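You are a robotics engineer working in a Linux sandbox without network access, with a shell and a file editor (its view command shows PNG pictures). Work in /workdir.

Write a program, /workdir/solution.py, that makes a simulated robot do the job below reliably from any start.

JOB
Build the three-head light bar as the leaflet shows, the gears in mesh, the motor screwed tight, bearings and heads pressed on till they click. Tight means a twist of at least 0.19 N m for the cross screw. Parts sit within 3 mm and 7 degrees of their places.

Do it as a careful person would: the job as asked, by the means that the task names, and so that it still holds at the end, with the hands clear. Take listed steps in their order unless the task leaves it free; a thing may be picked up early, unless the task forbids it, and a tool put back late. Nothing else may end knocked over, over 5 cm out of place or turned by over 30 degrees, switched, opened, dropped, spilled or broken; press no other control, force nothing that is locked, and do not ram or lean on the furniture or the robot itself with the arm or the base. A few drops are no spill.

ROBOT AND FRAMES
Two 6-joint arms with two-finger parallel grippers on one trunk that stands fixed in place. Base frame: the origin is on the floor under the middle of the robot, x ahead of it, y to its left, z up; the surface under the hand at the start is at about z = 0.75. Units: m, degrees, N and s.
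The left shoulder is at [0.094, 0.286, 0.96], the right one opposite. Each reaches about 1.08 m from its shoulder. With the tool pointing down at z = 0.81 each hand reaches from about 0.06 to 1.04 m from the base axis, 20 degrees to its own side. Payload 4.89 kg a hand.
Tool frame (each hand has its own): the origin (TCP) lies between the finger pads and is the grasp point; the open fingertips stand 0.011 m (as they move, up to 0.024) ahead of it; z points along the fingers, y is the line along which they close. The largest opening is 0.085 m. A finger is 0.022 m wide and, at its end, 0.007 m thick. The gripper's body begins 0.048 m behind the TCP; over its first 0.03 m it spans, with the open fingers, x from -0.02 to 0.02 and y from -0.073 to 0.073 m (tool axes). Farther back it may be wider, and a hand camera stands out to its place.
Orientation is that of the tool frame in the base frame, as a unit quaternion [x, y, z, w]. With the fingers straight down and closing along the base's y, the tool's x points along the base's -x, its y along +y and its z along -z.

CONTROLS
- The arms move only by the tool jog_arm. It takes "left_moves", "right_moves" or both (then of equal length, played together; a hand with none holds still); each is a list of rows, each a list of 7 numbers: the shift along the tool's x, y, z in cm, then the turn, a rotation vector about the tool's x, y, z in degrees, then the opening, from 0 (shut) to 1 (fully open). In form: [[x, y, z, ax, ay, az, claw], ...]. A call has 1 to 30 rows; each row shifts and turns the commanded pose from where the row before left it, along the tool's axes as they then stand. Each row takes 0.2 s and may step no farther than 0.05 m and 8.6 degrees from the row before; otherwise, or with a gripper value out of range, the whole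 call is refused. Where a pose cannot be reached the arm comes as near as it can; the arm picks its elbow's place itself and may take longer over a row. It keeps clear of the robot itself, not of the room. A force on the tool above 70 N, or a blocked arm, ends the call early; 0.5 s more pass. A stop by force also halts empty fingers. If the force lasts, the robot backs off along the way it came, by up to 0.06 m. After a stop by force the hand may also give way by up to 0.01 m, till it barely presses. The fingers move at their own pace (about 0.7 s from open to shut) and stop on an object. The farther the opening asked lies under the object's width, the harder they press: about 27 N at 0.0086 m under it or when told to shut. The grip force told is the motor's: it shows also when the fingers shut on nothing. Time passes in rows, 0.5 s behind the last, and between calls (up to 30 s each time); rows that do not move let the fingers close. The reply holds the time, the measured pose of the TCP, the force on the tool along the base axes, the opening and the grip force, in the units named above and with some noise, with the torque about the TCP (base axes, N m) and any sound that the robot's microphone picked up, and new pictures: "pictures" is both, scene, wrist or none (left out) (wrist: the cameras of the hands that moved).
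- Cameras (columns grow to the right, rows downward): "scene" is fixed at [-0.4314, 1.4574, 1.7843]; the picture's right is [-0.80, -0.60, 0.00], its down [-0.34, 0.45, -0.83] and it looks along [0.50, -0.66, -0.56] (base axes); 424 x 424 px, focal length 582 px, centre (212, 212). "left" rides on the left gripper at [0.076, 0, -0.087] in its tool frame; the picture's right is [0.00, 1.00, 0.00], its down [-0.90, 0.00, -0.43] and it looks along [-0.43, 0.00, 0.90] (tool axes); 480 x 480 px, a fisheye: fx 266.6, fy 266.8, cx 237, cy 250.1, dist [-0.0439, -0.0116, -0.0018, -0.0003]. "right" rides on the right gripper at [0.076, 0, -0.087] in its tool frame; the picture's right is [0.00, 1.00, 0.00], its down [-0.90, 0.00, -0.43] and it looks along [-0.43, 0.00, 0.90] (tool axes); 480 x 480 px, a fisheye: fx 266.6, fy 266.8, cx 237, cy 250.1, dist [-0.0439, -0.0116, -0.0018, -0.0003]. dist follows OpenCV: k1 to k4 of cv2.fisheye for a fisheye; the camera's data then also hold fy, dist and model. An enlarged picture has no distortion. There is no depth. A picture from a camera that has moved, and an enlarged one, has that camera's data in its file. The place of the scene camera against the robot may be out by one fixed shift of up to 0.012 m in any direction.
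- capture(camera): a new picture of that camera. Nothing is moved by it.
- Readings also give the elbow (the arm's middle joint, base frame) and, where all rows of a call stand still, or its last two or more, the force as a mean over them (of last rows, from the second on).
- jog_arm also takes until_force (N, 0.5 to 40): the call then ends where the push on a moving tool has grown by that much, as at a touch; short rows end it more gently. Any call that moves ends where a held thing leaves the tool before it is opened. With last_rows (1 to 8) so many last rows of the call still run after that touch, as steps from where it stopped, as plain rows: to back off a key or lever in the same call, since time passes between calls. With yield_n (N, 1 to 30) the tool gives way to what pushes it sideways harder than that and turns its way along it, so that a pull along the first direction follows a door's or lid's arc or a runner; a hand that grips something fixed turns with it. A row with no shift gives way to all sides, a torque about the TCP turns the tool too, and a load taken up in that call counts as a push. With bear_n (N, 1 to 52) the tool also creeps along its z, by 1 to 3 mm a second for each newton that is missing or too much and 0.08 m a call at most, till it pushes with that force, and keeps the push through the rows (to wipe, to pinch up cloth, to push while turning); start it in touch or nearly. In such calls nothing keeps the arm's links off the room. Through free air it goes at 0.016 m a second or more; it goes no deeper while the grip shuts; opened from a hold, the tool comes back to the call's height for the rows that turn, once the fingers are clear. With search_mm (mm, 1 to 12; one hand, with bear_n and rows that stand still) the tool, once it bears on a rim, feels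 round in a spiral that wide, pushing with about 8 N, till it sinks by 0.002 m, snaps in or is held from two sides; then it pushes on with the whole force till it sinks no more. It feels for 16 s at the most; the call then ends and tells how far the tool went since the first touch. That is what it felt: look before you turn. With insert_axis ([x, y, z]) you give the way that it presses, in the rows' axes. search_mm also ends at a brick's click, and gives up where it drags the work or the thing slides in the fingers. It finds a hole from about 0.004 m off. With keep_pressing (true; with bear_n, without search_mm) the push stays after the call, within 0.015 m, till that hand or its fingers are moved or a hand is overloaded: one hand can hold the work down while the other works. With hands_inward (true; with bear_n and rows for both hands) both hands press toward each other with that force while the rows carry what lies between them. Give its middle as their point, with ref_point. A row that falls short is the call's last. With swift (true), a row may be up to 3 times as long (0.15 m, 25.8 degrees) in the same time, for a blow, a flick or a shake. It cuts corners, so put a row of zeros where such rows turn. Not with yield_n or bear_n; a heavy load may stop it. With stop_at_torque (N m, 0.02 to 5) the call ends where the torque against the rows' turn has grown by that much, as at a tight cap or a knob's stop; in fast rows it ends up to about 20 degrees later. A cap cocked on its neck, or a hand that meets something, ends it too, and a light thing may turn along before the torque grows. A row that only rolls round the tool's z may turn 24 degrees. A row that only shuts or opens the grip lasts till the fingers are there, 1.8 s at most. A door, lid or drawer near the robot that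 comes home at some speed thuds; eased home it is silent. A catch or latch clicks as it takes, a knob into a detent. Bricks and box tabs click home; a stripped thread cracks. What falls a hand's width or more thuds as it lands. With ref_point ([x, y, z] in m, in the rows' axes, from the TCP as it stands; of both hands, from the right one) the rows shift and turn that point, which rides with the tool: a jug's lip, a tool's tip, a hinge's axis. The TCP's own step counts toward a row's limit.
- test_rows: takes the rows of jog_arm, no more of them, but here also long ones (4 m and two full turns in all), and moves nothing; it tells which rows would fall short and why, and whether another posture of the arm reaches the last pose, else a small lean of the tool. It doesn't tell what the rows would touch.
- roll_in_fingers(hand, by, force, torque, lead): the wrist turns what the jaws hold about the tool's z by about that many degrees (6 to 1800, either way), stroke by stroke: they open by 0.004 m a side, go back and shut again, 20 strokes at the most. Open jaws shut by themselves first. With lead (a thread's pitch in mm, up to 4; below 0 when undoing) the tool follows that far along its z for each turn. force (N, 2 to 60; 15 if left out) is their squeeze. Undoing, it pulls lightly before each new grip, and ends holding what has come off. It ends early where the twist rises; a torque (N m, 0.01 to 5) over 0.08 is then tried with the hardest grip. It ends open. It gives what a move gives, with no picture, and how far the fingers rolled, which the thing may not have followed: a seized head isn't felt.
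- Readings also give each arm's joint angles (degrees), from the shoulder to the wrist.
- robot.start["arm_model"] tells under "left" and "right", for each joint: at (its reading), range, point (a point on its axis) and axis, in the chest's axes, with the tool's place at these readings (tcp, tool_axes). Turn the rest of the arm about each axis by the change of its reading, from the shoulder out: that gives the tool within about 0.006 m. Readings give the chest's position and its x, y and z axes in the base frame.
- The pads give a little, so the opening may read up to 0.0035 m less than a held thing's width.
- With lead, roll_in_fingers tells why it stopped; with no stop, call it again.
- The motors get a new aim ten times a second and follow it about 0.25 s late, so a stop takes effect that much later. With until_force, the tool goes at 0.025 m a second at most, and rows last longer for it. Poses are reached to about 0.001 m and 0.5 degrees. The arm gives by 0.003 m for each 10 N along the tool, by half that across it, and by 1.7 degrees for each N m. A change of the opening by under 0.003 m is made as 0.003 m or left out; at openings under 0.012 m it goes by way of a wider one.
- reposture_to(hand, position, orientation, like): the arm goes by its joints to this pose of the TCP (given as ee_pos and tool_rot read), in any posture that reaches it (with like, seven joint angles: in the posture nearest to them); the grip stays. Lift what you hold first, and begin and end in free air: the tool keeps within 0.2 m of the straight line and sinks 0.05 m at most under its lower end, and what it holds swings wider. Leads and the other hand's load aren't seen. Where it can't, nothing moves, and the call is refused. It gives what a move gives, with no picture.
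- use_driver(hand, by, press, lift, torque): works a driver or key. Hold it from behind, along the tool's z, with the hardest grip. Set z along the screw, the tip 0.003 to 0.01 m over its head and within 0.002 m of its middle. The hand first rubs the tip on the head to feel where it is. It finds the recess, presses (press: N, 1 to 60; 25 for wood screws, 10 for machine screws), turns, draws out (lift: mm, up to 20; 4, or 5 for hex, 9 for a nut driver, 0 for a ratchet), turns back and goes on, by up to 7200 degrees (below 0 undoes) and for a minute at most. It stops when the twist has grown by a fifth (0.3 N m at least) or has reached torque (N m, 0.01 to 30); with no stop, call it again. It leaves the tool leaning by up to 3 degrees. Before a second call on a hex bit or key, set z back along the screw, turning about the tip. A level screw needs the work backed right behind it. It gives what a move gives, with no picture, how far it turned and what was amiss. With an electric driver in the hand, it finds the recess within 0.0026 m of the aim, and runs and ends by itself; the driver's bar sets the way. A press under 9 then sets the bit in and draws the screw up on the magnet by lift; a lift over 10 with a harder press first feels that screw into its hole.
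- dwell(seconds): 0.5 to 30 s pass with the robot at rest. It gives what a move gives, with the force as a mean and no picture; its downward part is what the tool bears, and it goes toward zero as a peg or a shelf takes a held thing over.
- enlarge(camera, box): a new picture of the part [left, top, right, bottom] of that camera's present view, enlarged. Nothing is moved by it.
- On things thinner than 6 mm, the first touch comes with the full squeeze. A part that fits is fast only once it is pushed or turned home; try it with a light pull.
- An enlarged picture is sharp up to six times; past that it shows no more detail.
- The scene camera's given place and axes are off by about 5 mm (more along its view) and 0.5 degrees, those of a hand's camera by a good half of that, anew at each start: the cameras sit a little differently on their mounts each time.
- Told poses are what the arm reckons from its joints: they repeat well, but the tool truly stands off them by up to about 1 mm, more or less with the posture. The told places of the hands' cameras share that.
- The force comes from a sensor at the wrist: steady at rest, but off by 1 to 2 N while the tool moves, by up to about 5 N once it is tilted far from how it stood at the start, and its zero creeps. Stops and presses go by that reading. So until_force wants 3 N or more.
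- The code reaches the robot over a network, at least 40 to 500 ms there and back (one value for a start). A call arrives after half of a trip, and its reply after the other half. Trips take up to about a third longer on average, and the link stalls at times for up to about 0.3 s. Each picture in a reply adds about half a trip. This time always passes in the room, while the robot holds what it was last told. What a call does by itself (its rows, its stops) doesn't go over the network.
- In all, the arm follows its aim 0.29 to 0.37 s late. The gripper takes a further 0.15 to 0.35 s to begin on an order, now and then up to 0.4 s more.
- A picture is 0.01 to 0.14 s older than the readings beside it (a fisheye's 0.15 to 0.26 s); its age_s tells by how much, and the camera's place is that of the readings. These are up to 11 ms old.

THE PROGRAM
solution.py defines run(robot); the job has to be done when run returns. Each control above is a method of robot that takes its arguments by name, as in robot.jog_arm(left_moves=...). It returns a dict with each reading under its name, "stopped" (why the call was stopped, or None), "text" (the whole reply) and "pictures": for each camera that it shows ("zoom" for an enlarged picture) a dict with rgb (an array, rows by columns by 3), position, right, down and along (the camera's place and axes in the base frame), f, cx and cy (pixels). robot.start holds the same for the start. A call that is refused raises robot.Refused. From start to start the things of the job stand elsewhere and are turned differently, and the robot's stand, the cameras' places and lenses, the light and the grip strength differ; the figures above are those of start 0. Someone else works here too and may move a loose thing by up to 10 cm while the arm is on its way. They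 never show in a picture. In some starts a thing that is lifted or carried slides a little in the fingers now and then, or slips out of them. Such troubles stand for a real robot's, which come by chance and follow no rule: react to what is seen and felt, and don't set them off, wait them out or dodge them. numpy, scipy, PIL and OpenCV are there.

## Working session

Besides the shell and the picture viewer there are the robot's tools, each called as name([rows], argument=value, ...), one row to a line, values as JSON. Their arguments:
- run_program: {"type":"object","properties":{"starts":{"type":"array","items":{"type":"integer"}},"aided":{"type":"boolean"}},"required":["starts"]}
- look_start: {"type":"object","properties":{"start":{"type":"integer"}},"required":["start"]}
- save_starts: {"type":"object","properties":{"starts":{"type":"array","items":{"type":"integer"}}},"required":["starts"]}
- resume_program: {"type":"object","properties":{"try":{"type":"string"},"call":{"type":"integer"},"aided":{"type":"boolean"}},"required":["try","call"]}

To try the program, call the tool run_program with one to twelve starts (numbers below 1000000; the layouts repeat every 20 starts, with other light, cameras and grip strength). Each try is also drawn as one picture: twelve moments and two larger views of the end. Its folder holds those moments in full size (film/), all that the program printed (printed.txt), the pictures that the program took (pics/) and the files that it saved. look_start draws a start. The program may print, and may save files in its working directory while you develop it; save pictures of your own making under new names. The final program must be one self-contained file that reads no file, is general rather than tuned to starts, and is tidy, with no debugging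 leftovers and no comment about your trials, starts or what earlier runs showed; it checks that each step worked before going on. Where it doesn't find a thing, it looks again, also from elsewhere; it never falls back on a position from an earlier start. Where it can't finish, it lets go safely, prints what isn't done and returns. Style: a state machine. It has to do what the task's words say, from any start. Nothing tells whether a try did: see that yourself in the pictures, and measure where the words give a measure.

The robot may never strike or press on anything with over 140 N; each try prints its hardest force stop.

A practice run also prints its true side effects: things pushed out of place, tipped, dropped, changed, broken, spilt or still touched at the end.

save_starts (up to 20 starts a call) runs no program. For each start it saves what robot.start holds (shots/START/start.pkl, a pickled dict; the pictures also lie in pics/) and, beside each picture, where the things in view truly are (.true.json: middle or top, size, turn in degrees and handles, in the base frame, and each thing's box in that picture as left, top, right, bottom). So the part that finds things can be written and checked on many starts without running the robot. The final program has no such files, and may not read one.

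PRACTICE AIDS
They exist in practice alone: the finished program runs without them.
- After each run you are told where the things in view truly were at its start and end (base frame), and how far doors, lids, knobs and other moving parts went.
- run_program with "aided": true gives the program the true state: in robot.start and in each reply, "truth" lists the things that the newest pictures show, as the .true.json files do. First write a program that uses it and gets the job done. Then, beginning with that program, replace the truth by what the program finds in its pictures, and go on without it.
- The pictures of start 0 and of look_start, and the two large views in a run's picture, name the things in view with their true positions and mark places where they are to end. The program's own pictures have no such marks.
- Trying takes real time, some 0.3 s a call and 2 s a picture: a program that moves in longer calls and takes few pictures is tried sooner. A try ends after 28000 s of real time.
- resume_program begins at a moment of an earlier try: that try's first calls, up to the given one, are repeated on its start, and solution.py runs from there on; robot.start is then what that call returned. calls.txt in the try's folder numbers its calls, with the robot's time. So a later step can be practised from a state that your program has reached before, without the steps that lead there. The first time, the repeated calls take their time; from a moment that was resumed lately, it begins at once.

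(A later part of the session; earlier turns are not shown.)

```bash
cd /workdir && cat src/70_job.py
```

```text
# ---------------------------------------------------------------------------------------------
# Close looks
# ---------------------------------------------------------------------------------------------

GOOD_MATCH = 0.4


def spin_range(kind):
    return 4 if kind.period else 0.01


def locate(view, kind, frame):
    """Fits a thing that stands at about that frame; a gear's teeth may stand anyhow."""
    spins = np.linspace(-0.5, 0.5, 8, endpoint=False) * min(kind.period, 20) if kind.period else [0]
    _, frame = max((slide(view, kind.shape, frame @ pose(yaw=spin), 8 * MM * LEVEL) for spin in spins),
                   key=lambda found: found[0])
    return fit_pose([view], kind.shape, frame, (3, 3, 0.3), (0.01, 0.01, spin_range(kind)))


def fit_driver(view, frame, shift_mm, turn_deg, pivot):
    """Fits the driver's handle, whose flats may face any way."""
    fits = [fit_pose([view], DRIVER, frame @ pose(yaw=spin), shift_mm, (*turn_deg, 8), reach=6 * MM, pivot=pivot)
            for spin in (0, -20, 20)]
    return max(fits, key=lambda fit: fit.match)


def look_at_load(arm):
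    """Measures how the thing sits in the fingers: as it was taken, or slid and swung between them."""
    kind, held = arm.load.kind, arm.held
    view = arm.close_view(carry(arm.frame @ held, kind.shape.corners), 0.012)
    view.frame = inverse(arm.frame) @ view.frame
    up = arm.frame[2, :3]
    slid = slide(view, kind.shape, shifted(held, -5 * MM * up), [9 * MM * up, (0.5 * MM, 0, 0)])[1]
    if kind is driver:
        fit, loose = (fit_driver(view, frame, (1, 0.7, 2), (1, 3), inverse(held)[:3, 3]) for frame in (held, slid))
    else:
        fit = fit_pose([view], kind.shape, held, (1, 1, 0.3), (0.3, 0.3, spin_range(kind)))
        loose = fit_pose([view], kind.shape, slid, (0.7, 0.7, 2), (1, 2, spin_range(kind)))
    if loose.match > fit.match + 0.12:
        fit = loose
    if fit.match < GOOD_MATCH:
        raise Trouble(f"the {kind.name} does not sit in the fingers as it should")
    arm.held = fit.frame


def look_at_support(arm, thing, point, margin):
    """Measures anew where the chassis or the stand is, most exactly at a point of it."""
    view = arm.close_view(carry(thing.frame, point), margin)
    if arm.load:
        view = view.without(arm.load.shape.at(arm.frame @ arm.held))
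    fit = fit_pose([view], thing.shape, thing.frame, (1.5, 1.5, 0.7), (0.01, 0.01, 0.3), pivot=point)
    if fit.match < 0.65:
        frame = slide(view, thing.shape, thing.frame, 0.012 * LEVEL)[1]
        moved = fit_pose([view], thing.shape, frame, (3, 3, 0.5), (0.01, 0.01, 2), reach=4 * MM, pivot=point)
        fit = moved if moved.match > fit.match + 0.1 else fit
    if fit.match < GOOD_MATCH:
        raise Trouble(f"the {thing.kind.name} is not where it was")
    thing.frame = fit.frame


# ---------------------------------------------------------------------------------------------
# The job, as a state machine: each method does one state's work and returns the next state
# ---------------------------------------------------------------------------------------------

TRIES_PER_STEP = 5


class Job:
    def __init__(self, robot):
        self.robot = robot
        self.arms = [Arm(robot, side) for side in ("left", "right")]
        self.arm = self.arms[0]                     # the one now at work
        self.bench = Bench([View(arm.lens) for arm in self.arms])
        self.steps = leaflet_steps()                # those still to do
        self.views = {}                             # of the last survey, by arm
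        self.grasp = None
        self.calibrated = False
        self.failures = 0

    @property
    def step(self):
        return self.steps[0]

    @property
    def handling(self):
        return HANDLING[self.step.kind]

    @property
    def site(self):
        return self.bench.work.frame @ self.step.place

    def arms_near(self, frame):
        return sorted(self.arms, key=lambda arm: arm.range_to(frame))

    def run(self):
        state = State.SURVEY
        while state is not None:
            try:
                state = getattr(self, state.name.lower())()
            except (Trouble, self.robot.Refused) as trouble:
                print(f"{state.name.lower()}: {trouble}")
                self.failures += 1
                state = State.RECOVER if self.steps and self.failures <= TRIES_PER_STEP + 2 else None
        print("Not done: " + ", ".join(step.text for step in self.steps) if self.steps else "The light bar is built.")

    def step_done(self):
        print("done:", self.steps.pop(0).text)
        self.failures = 0
        return State.CHOOSE if self.steps else State.FINISH

    # -- moving about

    def travel(self, goal):
        self.arm.follow(route(self.bench, self.arm, goal), rest=3)

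    def use(self, arm):
        """Takes an arm into use; the other is turned away to its own side."""
        for other in self.arms:
            outward = pose(yaw=55 * np.sign(other.base[1]))
            parked = shifted(outward, other.base + carry(outward, (0.4, 0, 0.1)))
            if other is not arm and apart(other.frame, parked) > 0.03:
                other.follow(route(self.bench, other, parked))
        self.arm = arm

    def let_go(self, rise):
        arm = self.arm
        arm.load = None
        arm.set_opening(self.handling.width * MM + 0.01)
        arm.follow([arm.aim @ pose(rise * UP)], stride=0.02, rest=3)

    # -- getting to know the bench

    def survey(self):
        """Looks down on the bench from a grid of places, which moves with each failure."""
        bench, shift = self.bench, 0.025 * ((self.failures + 1) % 3 - 1)
        middle = (bench.low[1] + bench.high[1]) / 2
        for arm in sorted(self.arms, key=lambda arm: arm is not self.arm):
            self.use(arm)
            arm.opening, self.views[arm] = WIDEST, []
            for row, out in enumerate((0.1, 0.3, 0.5)):
                for ahead in (0.06, 0.24, 0.42)[::(-1) ** row]:
                    spot = np.array([bench.low[0] + ahead - abs(shift), middle + out * np.sign(arm.base[1]) + shift])
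                    spot = spot - CAMERA_AT[:2] - arm.base[:2]
                    spot = arm.base[:2] + unit(spot) * np.clip(length(spot), 0.3, 0.83)
                    if arm.posture(pose((*spot, BENCH_Z + 0.255))):
                        self.travel(pose((*spot, BENCH_Z + 0.255)))
                        self.views[arm].append(arm.wide_view())
        bench.recognise(sum(self.views.values(), []))
        return State.CHOOSE if self.calibrated else State.CALIBRATE

    def calibrate(self):
        """Finds how each camera sits on its hand, by looking at the chassis with the hand turned three ways."""
        work = self.bench.work
        nearer, farther = self.arms_near(work.frame)
        for arm in (farther, nearer):
            self.use(arm)
            end = min((work.frame @ pose((x, 0, 0)) for x in (-0.125, 0.125)), key=arm.range_to)
            views = []
            for spot, turn in ((end, -105), (end, 0), (end, 105), (work.frame, 50)):
                frame = pose((*spot[:2, 3], work.top + 0.06), arm.bearing_to(spot) + turn)
                if arm.clearance(frame, WIDEST, self.bench.obstacles()) > 0.015:
                    self.travel(frame)
                    views.append(arm.close_view(spot[:3, 3] + 0.035 * UP - 0.02 * frame[:3, 0], 0.08))
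            cameras = [view.frame for view in views]
            fit = fit_edges(views, work.shape,
                            lambda step: (nudged(work.frame, step[:6]), [camera @ nudged(np.eye(4), step[6:]) for camera in cameras]),
                            np.array([8, 8, 0.4, 0.2, 0.2, 20, 3, 3, 3, 8, 8, 8]) * MM, np.geomspace(9 * MM, 0.4 * MM, 8))
            if len(views) >= 3 and fit.match > 0.55:
                correction = nudged(np.eye(4), fit.step[6:])
                arm.mount_error, work.frame = arm.mount_error @ correction, fit.frame
                for view in self.views[arm]:
                    view.frame = view.frame @ correction
            elif arm is nearer:
                raise Trouble("the chassis does not look as it should")
        self.calibrated = True
        self.bench.recognise(sum(self.views.values(), []))
        return State.CHOOSE

    # -- taking a thing

    def choose(self):
        """Picks the thing for the next step and a grip: one to build with, else one to move it with."""
        bench = self.bench
        if self.arm.load:
            return self.step.state
        things = sorted(bench.all(self.step.kind), key=lambda thing: apart(thing.frame, self.site))
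        if not things:
            raise Trouble(f"no {self.step.kind.name} is in sight")
        builders = [arm for arm in self.arms_near(self.site) if can_build(bench, arm, self.step)]
        grasps = [grasp for arm in builders for thing in things if (grasp := final_grasp(bench, arm, thing))]
        if not grasps:
            grasps = [grasp for thing in things for arm in self.arms_near(thing.frame)
                      if (grasp := passing_grasp(bench, arm, thing))]
        if not grasps:
            raise Trouble(f"the hands cannot get at a {self.step.kind.name}")
        self.grasp = max(grasps, key=lambda grasp: grasp.room)
        return State.FETCH

    def fetch(self):
        bench, arm, thing, width = self.bench, self.grasp.arm, self.grasp.thing, self.handling.width * MM
        self.use(arm)
        arm.opening = min(width + 0.03, WIDEST)
        self.travel(look_pose(self.grasp.frame, thing))
        if self.failures == 0 and bench.strays(arm.wide_view(), thing.frame):
            raise Trouble(f"something has been moved near the {thing.kind.name}")
        view = arm.close_view(carry(thing.frame, thing.shape.corners), 0.014)
        if thing.kind is driver:
            frame = slide(view, DRIVER, thing.frame, 8 * MM * LEVEL)[1]
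            frame = nudged(thing.frame, np.r_[0, 0, 0, np.cross(UP, (frame - thing.frame)[:3, 3]) / 0.11], (0, 0, 0.04))
            fit = fit_driver(view, frame, (1, 1, 0.5), (2, 2), (0, 0, 0.04))
        else:
            fit = locate(view.without([solid for other in (bench.work, *bench.loose) for solid in other.solids
                                       if other is not thing and other.top > thing.top]), thing.kind, thing.frame)
        if fit.match < GOOD_MATCH:
            raise Trouble(f"the {thing.kind.name} is not where it was")
        thing.frame = fit.frame
        grasp = (final_grasp if self.grasp.final else passing_grasp)(bench, arm, thing)
        if grasp is None:
            raise Trouble(f"there is no room for the fingers at the {thing.kind.name}")
        over = grasp.frame @ pose((thing.shape.height - self.handling.tip_z * MM + 6 * MM) * UP)
        if differ(arm.aim, look_pose(grasp.frame, thing)) > 0.05:
            self.travel(look_pose(grasp.frame, thing))
        arm.opening = grasp.opening
        arm.settle(over)
        if arm.feel(grasp.frame, 6):
            raise Trouble(f"the fingers met something beside the {thing.kind.name}")
        arm.set_opening(0)
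        if abs(arm.width - width) > 4 * MM:
            raise Trouble(f"the fingers missed the {thing.kind.name}")
        bench.loose.remove(thing)
        arm.load, arm.held = thing, inverse(arm.frame) @ thing.frame
        arm.held[1, 3] = 0
        arm.follow([shifted(arm.aim, (0.09 if thing.kind is driver else 0.03) * thing.frame[:3, 2])], stride=0.015)
        return self.step.state if grasp.final else State.SET_DOWN

    def set_down(self):
        """Stands the held thing on a free spot of the bench."""
        arm, thing = self.arm, self.arm.load
        self.travel(shifted(resting_pose(self.bench, arm, self.arms_near(self.site)[0]), 0.02 * UP))
        arm.feel(shifted(arm.aim, -0.024 * UP), 4)
        frame = arm.frame @ arm.held
        thing.frame = pose((*frame[:2, 3], BENCH_Z), yaw_of(frame))
        self.bench.loose.append(thing)
        self.let_go(thing.shape.height)
        return State.RECOVER if self.grasp.final else State.CHOOSE

    # -- building it in

    def align(self):
        """Holds the part over its place and measures both."""
        hover = self.site[:3, :3] @ self.handling.hover * MM
        self.travel(shifted(placing_pose(self.bench, self.arm, self.step), hover))
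        look_at_load(self.arm)
        look_at_support(self.arm, self.bench.work, self.step.place[:3, 3], 0.075)
        return State.SEAT

    def seat(self):
        """Lowers the part till it rests, and checks by its height that it went in."""
        arm, handling = self.arm, self.handling
        goal = placing_pose(self.bench, arm, self.step)

        def too_high():
            return (arm.frame @ arm.held)[2, 3] - self.site[2, 3] > (handling.proud + 1.6) * MM

        arm.clicks = 0
        arm.settle(shifted(goal, (handling.entry + 4) * MM * UP))
        if not arm.feel(shifted(arm.aim, -(handling.entry + 10) * MM * UP), 5):
            raise Trouble(f"the {self.step.kind.name} met nothing at its place")
        for force in (8, 12):
            if too_high():
                arm.bear(force)
        if too_high():
            look_at_load(arm)
        if too_high():
            arm.bear(8, search_mm=2.5)
        if too_high():
            raise Trouble(f"the {self.step.kind.name} does not go in")
        arm.follow([arm.frame])
        if handling.press and not arm.clicks:
            return State.PRESS
        self.let_go(0.06)
        return State.CHECK

    def press(self):
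        """Presses on the part's top with the fingertips, ever harder, till it clicks or is home."""
        arm, handling, kind = self.arm, self.handling, self.step.kind
        home = self.site[2, 3] + kind.shape.height

        def tips_over_home():
            return carry(arm.frame, hand_hull(handling.press)[0])[:, 2].min() - home

        arm.load = None
        arm.set_opening(handling.width * MM + 8 * MM)
        arm.follow([shifted(arm.aim, ((handling.proud + 5) * MM - tips_over_home()) * UP)], stride=0.02)
        arm.set_opening(handling.press * MM)
        if not arm.feel(shifted(arm.aim, -(handling.proud + 9) * MM * UP), 4) or tips_over_home() < -2 * MM:
            raise Trouble(f"the {kind.name} is not at its place")
        forces = [20, 27, 34, 42]
        while not (arm.clicks or (kind is block and tips_over_home() < 1.2 * MM)):
            if not forces:
                raise Trouble(f"the {kind.name} does not go home")
            arm.bear(forces.pop(0))
        arm.follow([shifted(arm.frame, 5 * MM * UP), shifted(arm.frame, 0.045 * UP)], stride=0.02)
        arm.set_opening(handling.width * MM + 0.03)
        return State.CHECK

    def check(self):
        """Sees that the part stands at its place."""
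        kind = self.step.kind
        site = shifted(self.site, (0 if self.handling.press else self.handling.proud) * MM * UP)
        view = self.arm.close_view(carry(site, kind.shape.corners), 0.014)
        fit = fit_pose([view], kind.shape, site, (1, 1, 0.5), (0.5, 0.5, spin_range(kind)))
        if fit.match < 0.3 or differ(fit.frame, site, 0) > 3 * MM:
            raise Trouble(f"the {kind.name} is not at its place")
        self.bench.build_in(self.grasp.thing, self.step.place)
        return self.step_done()

    # -- the screws

    def tip_depth(self):
        """How far the driver's tip lies under the top of the screw when that is down."""
        return self.site[2, 3] + SCREW.height - carry(self.arm.frame @ self.arm.held, DRIVER_TIP * UP)[2]

    def drive(self):
        """Runs a screw down till the twist grows."""
        arm, step = self.arm, self.step

        def over_head(gap):
            return placing_pose(self.bench, arm, step, SCREW.height + gap - DRIVER_TIP)

        self.travel(over_head(0.03))
        look_at_load(arm)
        if tilt_of(arm.held) > 2.5 or differ(arm.held, inverse(self.handling.grip()), 0) > 0.012:
            return State.STOW
        look_at_support(arm, self.bench.work, step.place[:3, 3], 0.075)
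        arm.settle(over_head(0.011))
        arm.feel(over_head(-6 * MM), 4)
        arm.settle(shifted(arm.frame, 7 * MM * UP))
        turned = 0
        while turned < 1.5 * SCREW_TURN:
            reply = arm.read(self.robot.use_driver(hand=arm.side, by=SCREW_TURN, press=10, lift=4, torque=0.2))
            arm.anchor()
            turned += reply["turned"]
            if "twist" in str(reply["stopped"]):
                return State.TIGHTEN
            if reply["stopped"] or reply["turned"] < 300:
                break
        raise Trouble(f"the screw does not go in: {reply['stopped'] or 'the bit slips'}")

    def tighten(self):
        """Turns on by single degrees till the twist read at rest is enough, eases it off and draws the bit out."""
        arm = self.arm
        tip = carry(arm.held, DRIVER_TIP * UP)
        slack = np.clip(arm.torque[2], -0.05, 0.05)
        tight = any(arm.twist(-1, tip, 10) - slack > TIGHT for _ in range(25))
        any(arm.twist(1.5, tip, 5) - slack < 0.03 for _ in range(6))
        arm.twist(2, tip, 5)
        seated = arm.frame
        for wiggle in (2, -4, 6, -8, 8, -4):
            if not arm.feel(shifted(arm.frame, 0.02 * UP), 4):
                break
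            arm.twist(wiggle, tip, 3)
        look_at_load(arm)
        if not tight:
            raise Trouble("the screw is not tight yet")
        if self.tip_depth() + arm.frame[2, 3] - seated[2, 3] < 1.5 * MM:
            raise Trouble("the screw binds before it is down")
        return self.step_done()

    def stow(self):
        """Puts the driver back in its stand, turned as it was."""
        arm = self.arm
        holder, = self.bench.all(stand)

        def over_hole(gap):
            return pose(holder.frame[:3, 3] + (STAND.height - DRIVER_TIP + gap) * UP, yaw_of(arm.load.frame)) @ inverse(arm.held)

        self.travel(over_hole(0.025))
        look_at_load(arm)
        look_at_support(arm, holder, STAND.height * UP, 0.07)
        arm.settle(over_hole(3 * MM))
        arm.feel(over_hole(-STAND.height), 5)
        if arm.frame[2, 3] > over_hole(-0.03)[2, 3]:
            raise Trouble("the driver does not go into its stand")
        arm.load.frame = arm.frame @ arm.held
        self.bench.loose.append(arm.load)
        self.let_go(0.075)
        if self.step.state is State.STOW:
            return self.step_done()
        self.failures += 1
        return State.CHOOSE if self.failures < TRIES_PER_STEP else State.FINISH

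    # -- when something went wrong, and the end

    def recover(self):
        """Draws the hand up. What it still holds is tried again, then put down; else the bench is surveyed anew."""
        arm = self.arm
        arm.anchor()
        if arm.load and arm.width < 0.5 * self.handling.width * MM:
            arm.load = None
        if arm.load is None and arm.opening == 0:
            arm.set_opening(arm.width + 0.012)
        arm.follow([shifted(arm.aim, 0.04 * UP)], stride=0.01, rest=2)
        if arm.load is None:
            return State.SURVEY if self.failures < TRIES_PER_STEP else State.FINISH
        if arm.load.kind is driver:
            return self.step.state if self.failures < TRIES_PER_STEP else State.STOW
        return State.ALIGN if self.failures % 2 and self.grasp.final and self.failures < TRIES_PER_STEP else State.SET_DOWN

    def finish(self):
        self.use(None)
        return None


def run(robot):
    Job(robot).run()
```

```bash
cd /workdir && cat src/10_geometry.py src/20_shapes.py src/30_fit.py
```

```text
"""Builds the three-head light bar in the order of the leaflet.

Frames: a pose is a 4x4 matrix. A part's frame has its origin in the middle of its foot and z up.
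The "hand frame" is the tool frame turned half round its y axis, so that it lies along the base
axes when the fingers point straight down; the hand's camera then sits on its -x side.
"""
import copy
import itertools
from dataclasses import dataclass, field, replace
from enum import Enum, auto
from functools import cached_property, lru_cache

import cv2
import numpy as np
from scipy import ndimage
from scipy.spatial import ConvexHull, cKDTree
from scipy.spatial.transform import Rotation

MM = 1e-3
BENCH_Z = 0.75
UP = np.array([0.0, 0.0, 1.0])
LEVEL = np.eye(2, 3)


class Trouble(Exception):
    """A step did not go as planned."""


# ---------------------------------------------------------------------------------------------
# Geometry
# ---------------------------------------------------------------------------------------------

def pose(xyz=(0, 0, 0), yaw=0.0, pitch=0.0, roll=0.0):
    out = np.eye(4)
    out[:3, :3] = Rotation.from_euler("ZYX", [yaw, pitch, roll], degrees=True).as_matrix()
    out[:3, 3] = xyz
    return out


def inverse(frame):
    out = np.eye(4)
    out[:3, :3] = frame[:3, :3].T
    out[:3, 3] = -frame[:3, :3].T @ frame[:3, 3]
    return out


def carry(frame, points):
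    """Points given in a frame, as seen from outside it."""
    return np.asarray(points, float) @ frame[:3, :3].T + frame[:3, 3]


def shifted(frame, by):
    out = frame.copy()
    out[:3, 3] += by
    return out


def nudged(frame, step, pivot=(0, 0, 0)):
    """The frame turned by step[3:] (radians) about a point of its own and shifted by step[:3]."""
    out = np.eye(4)
    out[:3, :3] = Rotation.from_rotvec(step[3:]).as_matrix() @ frame[:3, :3]
    out[:3, 3] = carry(frame, pivot) + step[:3] - out[:3, :3] @ np.asarray(pivot, float)
    return out


def yaw_of(frame):
    """Heading in degrees, taken from the y axis so that a pitch leaves it unchanged."""
    return float(np.degrees(np.arctan2(-frame[0, 1], frame[1, 1])))


def tilt_of(frame):
    return float(np.degrees(np.arccos(np.clip(frame[2, 2], -1, 1))))


def wrap(angle, period=360.0):
    return (angle + period / 2) % period - period / 2


def length(vector):
    return float(np.linalg.norm(vector))


def unit(vectors):
    return vectors / (np.linalg.norm(vectors, axis=-1, keepdims=True) + 1e-12)


def apart(a, b):
    """Level distance between the origins of two frames."""
    return length(a[:2, 3] - b[:2, 3])


def differ(a, b, lever=0.2):
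    """Distance between two frames, a turn counting as its arc at the end of the lever."""
    return length(a[:3, 3] - b[:3, 3]) + lever * length(a[:3, :3] - b[:3, :3]) / np.sqrt(2)


class View:
    """A picture with its camera. The camera's frame has x to the right, y down and z ahead."""

    def __init__(self, picture, frame=None):
        self.picture = picture
        self.frame = self.told_frame(picture) if frame is None else frame
        self.focal = np.array([picture["f"], picture.get("fy", picture["f"])])
        self.centre = np.array([picture["cx"], picture["cy"]]) - 0.5
        self.dist = picture["dist"] if picture.get("model") == "fisheye" else None
        self.size = picture["rgb"].shape[0]
        self.hidden = np.zeros((self.size, self.size), np.uint8)

    @staticmethod
    def told_frame(picture):
        out = np.eye(4)
        axes = np.array([picture["right"], picture["down"], picture["along"]]).T
        out[:3, :3] = Rotation.from_matrix(axes).as_matrix()
        out[:3, 3] = picture["position"]
        return out

    @property
    def eye(self):
        return self.frame[:3, 3]

    def smooth(self, sigma):
        return cv2.GaussianBlur(self.picture["rgb"].astype(np.float32), (0, 0), sigma)

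    def _bend(self, angle):
        return 1 + np.polyval([*self.dist[::-1], 0], angle ** 2)

    def project(self, points):
        local = (points - self.eye) @ self.frame[:3, :3]
        if self.dist is None:
            flat = local[..., :2] / np.maximum(local[..., 2:], 5 * MM)
        else:
            off = np.linalg.norm(local[..., :2], axis=-1, keepdims=True) + 1e-12
            angle = np.minimum(np.arctan2(off, local[..., 2:]), 1.5)
            flat = local[..., :2] / off * angle * self._bend(angle)
        return flat * self.focal + self.centre

    def pixels_per_metre(self, point):
        return self.focal[0] / length(point - self.eye)

    def fill(self, mask, solids):
        """Paints convex solids, given by their corners, into a mask of the picture's size."""
        for corners in solids:
            hull = cv2.convexHull(np.clip(self.project(corners), -4000, 4000).astype(np.float32))
            cv2.fillConvexPoly(mask, np.round(hull * 16).astype(np.int32), 1, shift=4)
        return mask

    def without(self, solids):
        """The same view, with what these solids cover left out."""
        view = copy.copy(self)
        view.hidden = self.fill(self.hidden.copy(), solids)
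        return view


def sample(image, pixels, how=cv2.INTER_LINEAR, outside=0):
    """The image's values at an array of (column, row) places."""
    pixels = np.asarray(pixels, np.float32)
    if pixels.ndim == 2:
        return sample(image, pixels[None], how, outside)[0]
    return cv2.remap(image, pixels[..., 0], pixels[..., 1], how, borderValue=outside)


# ---------------------------------------------------------------------------------------------
# What the things look like: unions of convex solids, with marks on their faces (sizes in mm)
# ---------------------------------------------------------------------------------------------

# How the colour inside an edge differs from the colour outside it.
ANY = np.zeros(3)
BRIGHT = np.array([0.6, 0.5, 0.6])
DARK = -BRIGHT
RED = np.array([0.7, -0.6, -0.6])
YELLOW = np.array([1.0, 0.0, -1.0])
BLUE = np.array([-0.5, -0.7, 1.0])
NEAR, FAR = 1, -1


def ring(radius, z, at=(0, 0), count=48):
    angle = np.arange(count) * 2 * np.pi / count
    return np.c_[at[0] + radius * np.cos(angle), at[1] + radius * np.sin(angle), np.full(count, z)] * MM


def turned(*profile, at=(0, 0), count=48):
    """A convex body of revolution from (radius, z) pairs."""
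    return np.vstack([ring(radius, z, at, count) for radius, z in profile])


def mirrored(quarter, z):
    """An anticlockwise outline from its corners in the first quadrant, in short pieces since a
    fisheye bends long ones."""
    q = np.array(quarter, float)
    corners = np.vstack([q, q[::-1] * (-1, 1), -q, q[::-1] * (1, -1)])
    flat = np.vstack([np.linspace(a, b, 1 + int(length(b - a) / 50), endpoint=False)
                      for a, b in zip(corners, np.roll(corners, -1, 0))])
    return np.c_[flat, np.full(len(flat), z)] * MM


def prism(quarter, low, high):
    return np.vstack([mirrored(quarter, low), mirrored(quarter, high)])


def box(xs, ys, zs):
    return np.array(list(itertools.product(xs, ys, zs)), float) * MM


def teeth(count, root, tip, low, high):
    """Gear teeth, the first along x, with a ridge on top and below."""
    tooth = np.vstack([box([root - 0.3], (-2.35, 2.35), (low + 2, high - 2)),
                       box([tip], (-0.6, 0.6), (low + 2, high - 2)),
                       box((root - 0.3, tip), [0], (low, high))])
    return [carry(pose(yaw=360 * k / count), tooth) for k in range(count)]


@dataclass
class Mark:
    """An anticlockwise level loop, seen from above: all of it, or only its NEAR or FAR side."""
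    loop: np.ndarray
    cue: np.ndarray
    side: int = 0


@dataclass
class Shape:
    solids: list
    outline: object = None                      # colour cue of the outline; None leaves it unused
    marks: list = field(default_factory=list)

    def __post_init__(self):
        self.corners = np.vstack(self.solids)
        self.height = self.corners[:, 2].max()
        self.radius = np.linalg.norm(self.corners[:, :2], axis=1).max()
        self.middle = np.array([0, 0, self.height / 2])
        self.reach = np.linalg.norm(self.corners - self.middle, axis=1).max()

    def at(self, frame):
        return [carry(frame, corners) for corners in self.solids]

    @cached_property
    def points(self):
        """Points some 3 mm apart all over its faces."""
        points = [self.corners]
        for solid in self.solids:
            for triangle in solid[ConvexHull(solid).simplices]:
                count = 1 + int(np.ptp(triangle, axis=0).max() / (3 * MM))
                low, high = np.triu_indices(count + 1)
                points.append(np.c_[low, high - low, count - high] @ triangle / count)
        points = np.vstack(points)
        return points[np.unique(np.round(points / (3 * MM)) @ (1, 1e3, 1e6), return_index=True)[1]]


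SEATS_X = (-85.0, 18.0, 121.0)
IDLERS_X = (-33.5, 69.5)
MOTOR_X = -129.0
POSTS = ((MOTOR_X, -37.0), (MOTOR_X, 37.0))
ENDS_X = (-173.5, 173.5)
PINS = tuple(itertools.product(ENDS_X, (-30.0, 30.0)))

CHASSIS = Shape(
    [prism([(183.7, 52.2)], 0, 7), prism([(162.6, 50)], 7, 33), prism([(162.6, 52)], 7, 30)]
    + [turned((16.3, 33), (16.3, 37), at=(x, 0)) for x in SEATS_X]
    + [turned((8, 33), (8, 45), at=(x, 0)) for x in IDLERS_X]
    + [turned((4, 45), (4, 67), at=(x, 0)) for x in IDLERS_X]
    + [turned((4.2, 33), (4.2, 63.4), at=at) for at in POSTS]
    + [turned((3, 7), (3, 21.5), at=at) for at in PINS],
    marks=[Mark(mirrored([(162.6, 50)], 33), BRIGHT)]
    + [Mark(ring(16.25, 36.2, (x, 0)), ANY) for x in SEATS_X]
    + [Mark(ring(7.85, 45, (x, 0)), YELLOW) for x in IDLERS_X]
    + [Mark(ring(7.9, 33.3, (x, 0)), YELLOW, NEAR) for x in IDLERS_X]
    + [Mark(ring(2.75, 67, (x, 0)), BRIGHT) for x in IDLERS_X]
    + [Mark(ring(2.75, 62.7, at), DARK) for at in POSTS])
BEARING = Shape(
    [turned((13, 0), (13, 11.4), (12.4, 12))],
    marks=[Mark(ring(10.75, 12.1), RED), Mark(ring(7.8, 12.1), -RED), Mark(ring(5.2, 11), DARK)])
SPINDLE = Shape(
    [turned((5, 0), (5, 10)), turned((25.2, 10), (25.2, 18)), turned((10.5, 18), (10.5, 59.3), (9.7, 60)),
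     turned((7.9, 60), (7.9, 68.7), (6.5, 70))] + teeth(22, 25.2, 30.6, 10, 18), DARK)
IDLER = Shape(
    [turned((20.2, 0), (20.2, 8)), turned((10.3, 8), (10.3, 19.4), (9.7, 20))] + teeth(18, 20.2, 25.6, 0, 8),
    YELLOW, [Mark(ring(4.3, 20), DARK)])
SLEEVE = Shape([turned((8.05, 0), (8.05, 26.1), (7.45, 26.7))], ANY, [Mark(ring(4.55, 25.6), DARK)])
MOTOR = Shape(
    [prism([(21, 16), (16, 21)], 18.7, 45), prism([(21, 21.5), (9.1, 46.1)], 14.7, 18.7), turned((13, 0), (13, 14.7))],
    ANY, [Mark(ring(7.95, 45), DARK), Mark(ring(4.05, 45), BRIGHT)] + [Mark(ring(4.55, 18.7, (0, y)), ANY) for _, y in POSTS])
SCREW = Shape([turned((2.1, 0), (2.85, 1.2), (2.85, 14)), turned((5.35, 14), (5.35, 17.1), (4.4, 18.2))], ANY,
              [Mark(ring(4.4, 18.2), ANY), Mark(ring(2.9, 18.2), ANY), Mark(ring(5.35, 17.1), ANY, NEAR)])
HEAD = Shape(
    [turned((17, 0), (23, 6), (23, 38.8), (21.8, 40))], DARK,
    [Mark(ring(19.4, 40), BRIGHT, NEAR), Mark(ring(19.0, 37.7), BRIGHT, FAR)]
    + [Mark(ring(23.1, z), DARK, NEAR) for z in (13, 18)] + [Mark(ring(23.3, z), BRIGHT, NEAR) for z in (11.1, 16.1)])
BLOCK = Shape([prism([(52, 8.1), (50.1, 10)], 0, 37)], DARK)
DRIVER = Shape(
    [turned((8, 91.8), (12.3, 95.8), (12.3, 99), (11, 113.4)),
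     np.vstack([turned((11, 113.4), (11.7, 194), (10.5, 195.5)), turned((15.7, 142.5), (15.7, 182), count=6)])], BLUE)
STAND = Shape([prism([(35, 52.5)], 0, 70)], None, [Mark(mirrored([(35, 52.5)], 70), ANY), Mark(ring(5.2, 70), DARK)])
LONG_RACK = Shape([prism([(26, 102.5)], 0, 16)], RED)
SHORT_RACK = Shape([prism([(20, 45)], 0, 16)], RED)


def finger_reach(opening):
    """How far the fingertips stand ahead of the TCP."""
    return np.sqrt(0.0572 ** 2 - (opening / 2 - 0.0057) ** 2) - 0.0331


def hand_shape(opening):
    half, tip = opening / 2 / MM, -finger_reach(opening) / MM
    finger = [box((-11, 11), (half, half + 7), (tip, tip + 37.5)),
              box((-7.5, 7.5), (half + 7, half + 13), (tip + 6.5, tip + 43)),
              np.vstack([box((-14, 14), (half + 4, half + 31), [tip + 39]), box((-18, 18), (12, 68), (70, 88))])]
    return Shape(finger + [solid * (1, -1, 1) for solid in finger]
                 + [box((-20, 20), (-40, 40), (48, 100)), turned((39, 100), (43, 190), count=12),
                    box((30, 55), (-15, 15), (82, 130)), box((-97, -38), (-13, 13), (80, 130))])


# ---------------------------------------------------------------------------------------------
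# Fitting a shape to the edges in pictures
# ---------------------------------------------------------------------------------------------

@dataclass
class Edges:
    points: np.ndarray      # on the shape, in its own frame
    pixels: np.ndarray
    normals: np.ndarray     # outward, in the picture
    cues: np.ndarray


def loop_edges(view, frame, loop, spacing):
    """Evenly spaced points round a closed loop, with their pixels and outward normals."""
    flat = np.clip(view.project(carry(frame, loop)), -4000, 4000)
    steps = np.roll(flat, -1, 0) - flat
    sizes = np.linalg.norm(steps, axis=1) + 1e-9
    ends = np.cumsum(sizes)
    count = int(np.clip(ends[-1] / spacing, 12, 1500))
    along = (np.arange(count) + 0.5) * ends[-1] / count
    side = np.searchsorted(ends, along)
    share = 1 - (ends[side] - along) / sizes[side]
    points = loop[side] + (np.roll(loop, -1, 0) - loop)[side] * share[:, None]
    sense = np.sign(np.sum(flat[:, 0] * steps[:, 1] - flat[:, 1] * steps[:, 0]))
    normals = sense * steps[side][:, ::-1] * (1, -1) / sizes[side, None]
    return points, view.project(carry(frame, points)), normals


def expected_edges(view, shape, frame, spacing=4.0):
    """The edges of a shape that should show in a view."""
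    solids = shape.at(frame)
    blank = np.zeros_like(view.hidden)
    hidden = cv2.dilate(view.hidden, np.ones((7, 7), np.uint8))
    hidden[:4] = hidden[-4:] = hidden[:, :4] = hidden[:, -4:] = 1
    loops = []
    if shape.outline is not None:
        body = view.fill(blank.copy(), solids)
        for own, placed in zip(shape.solids, solids):
            order = cv2.convexHull(view.project(placed).astype(np.float32), returnPoints=False)
            loops.append((Mark(own[order[:, 0]], shape.outline), body))
    eye = carry(inverse(frame), view.eye)
    covers = {}
    for mark in shape.marks:
        level = mark.loop[0, 2]
        if eye[2] - level > 0.2 * length(eye - mark.loop.mean(0)):
            if level not in covers:
                covers[level] = view.fill(blank.copy(), [carry(frame, np.maximum(own, (-1, -1, level)))
                                                         for own in shape.solids if own[:, 2].max() > level + 2.5 * MM])
            loops.append((mark, covers[level]))
    found = [(np.zeros((0, 3)), np.zeros((0, 2)), np.zeros((0, 2)), np.zeros((0, 3)))]
    for mark, cover in loops:
        points, pixels, normals = loop_edges(view, frame, mark.loop, spacing)
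        free = ((sample(hidden, pixels, cv2.INTER_NEAREST, 1) == 0)
                & (sample(cover, pixels + 2 * normals, cv2.INTER_NEAREST) == 0))
        if mark.side:
            free &= mark.side * (unit(points - mark.loop.mean(0)) * unit(eye - points)).sum(1) > 0.12
        found.append((points[free], pixels[free], normals[free], np.tile(mark.cue, (free.sum(), 1))))
    return Edges(*map(np.vstack, zip(*found)))


def contrast(step, cues):
    """How strongly colour steps (edge, place, channel) answer to their edges' cues."""
    wanted = np.einsum("epc,ec->ep", step, cues)
    return np.where(cues.any(1)[:, None], wanted, np.linalg.norm(step, axis=2))


def find_edges(image, edges, reach):
    """For each expected edge: how far out the picture's edge lies (pixels), and how strong it is."""
    reach = int(np.ceil(reach))
    offsets = np.arange(-reach - 2, reach + 3)
    profile = sample(image, edges.pixels[:, None] + edges.normals[:, None] * offsets[None, :, None])
    strength = contrast(profile[:, :-2] - profile[:, 2:], edges.cues)
    before, here, after = strength[:, :-2], strength[:, 1:-1], strength[:, 2:]
    offsets = offsets[2:-2]
    peaks = np.where((here >= before) & (here > after), np.maximum(here, 0), 0)
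    best = np.arange(len(here)), (np.sqrt(peaks) * np.exp(-0.7 * (offsets / reach) ** 2)).argmax(1)
    bend = np.minimum(before[best] - 2 * here[best] + after[best], -1e-6)
    return offsets[best[1]] + np.clip((before[best] - after[best]) / (2 * bend), -0.5, 0.5), peaks[best]


def slide(view, shape, frame, ranges):
    """Slides a shape both ways along two vectors to where the picture agrees best.
    Returns (score, frame)."""
    edges = expected_edges(view, shape, frame, spacing=7.0)
    if len(edges.points) < 12:
        return 0.0, frame
    spans = np.linalg.norm(ranges, axis=1) * view.pixels_per_metre(carry(frame, edges.points.mean(0)))
    stride = max(spans.max() / 22, 1.5)
    image = view.smooth(0.5 * stride)
    shares = np.meshgrid(*(np.linspace(-1, 1, 2 * int(np.ceil(span / stride)) + 1) for span in spans))
    moves = np.stack(shares, -1).reshape(-1, 2) @ ranges
    some = slice(None, None, 1 + len(edges.points) // 250)
    pixels = view.project(carry(frame, edges.points[some])[:, None] + moves)
    across = stride * edges.normals[some, None]
    step = sample(image, pixels - across) - sample(image, pixels + across)
    inside = np.abs(pixels - view.size / 2).max(2) < view.size / 2 - stride - 1
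    scores = (np.clip(contrast(step, edges.cues[some]) / 40, 0, 1) * inside).mean(0)
    return float(scores.max()), shifted(frame, moves[scores.argmax()])


@dataclass
class Fit:
    frame: np.ndarray
    match: float            # share of the expected edges that the pictures show, in the worst direction
    step: np.ndarray        # the fitted numbers


def fit_edges(views, shape, arrange, spread, reaches):
    """Robust least squares. arrange(step) gives the shape's frame and those of the cameras;
    spread says how far each number of the step is expected to stray from zero."""
    images = [view.smooth(1.0) for view in views]
    spread = np.asarray(spread, float)
    step = np.zeros(len(spread))

    def place(trial):
        frame, cameras = arrange(trial)
        for view, camera in zip(views, cameras):
            view.frame = camera
        return frame

    def observe(reach):
        frame, seen = place(step), []
        for view, image in zip(views, images):
            edges = expected_edges(view, shape, frame)
            if len(edges.points):
                span = max(reach * view.pixels_per_metre(carry(frame, edges.points.mean(0))), 2.0)
                seen.append((view, edges, span, *find_edges(image, edges, span)))
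        return seen

    def misses(trial, seen):
        frame = place(trial)
        return np.concatenate([((view.project(carry(frame, e.points)) - e.pixels) * e.normals).sum(1) - offset
                               for view, e, _, offset, _ in seen])

    for reach in reaches:
        seen = observe(reach)
        if not seen:
            return Fit(place(step), 0.0, step)
        trust = np.concatenate([np.clip((strength - 4) / 25, 0, 1) for *_, strength in seen])
        spans = np.concatenate([np.full(len(offset), span) for _, _, span, offset, _ in seen])
        miss = misses(step, seen)
        slopes = np.array([(misses(step + 1e-5 * axis, seen) - miss) / 1e-5 for axis in np.eye(len(step))]).T
        change = np.zeros(len(step))
        for width in (1.0, 0.5, 0.3, 0.25, 0.25):
            weight = 0.15 * trust / (1 + ((miss + slopes @ change) / (width * spans)) ** 2) ** 2
            normal = slopes.T @ (weight[:, None] * slopes) + np.diag(spread ** -2.0)
            change = -np.linalg.solve(normal, slopes.T @ (weight * miss) + step / spread ** 2)
        step = step + change
    shown, expected = np.zeros((2, 2)), np.eye(2)
    for _, edges, span, offset, strength in observe(0.6 * MM):
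        hits = edges.normals[(np.abs(offset) < max(1.3, span / 2)) & (strength > 7)]
        shown, expected = shown + hits.T @ hits, expected + edges.normals.T @ edges.normals
    return Fit(place(step), float(np.linalg.eigvals(np.linalg.solve(expected, shown)).real.min()), step)


def fit_pose(views, shape, frame, shift_mm, turn_deg, reach=2 * MM, pivot=None):
    """Refines a shape's frame; shift_mm and turn_deg say how far off it may be along each axis."""
    pivot = shape.middle if pivot is None else pivot
    cameras = [view.frame for view in views]
    spread = np.r_[np.multiply(shift_mm, MM), np.radians(turn_deg)]
    reaches = [*np.geomspace(reach, 0.5 * MM, 4), 0.4 * MM]
    return fit_edges(views, shape, lambda step: (nudged(frame, step, pivot), cameras), spread, reaches)
```

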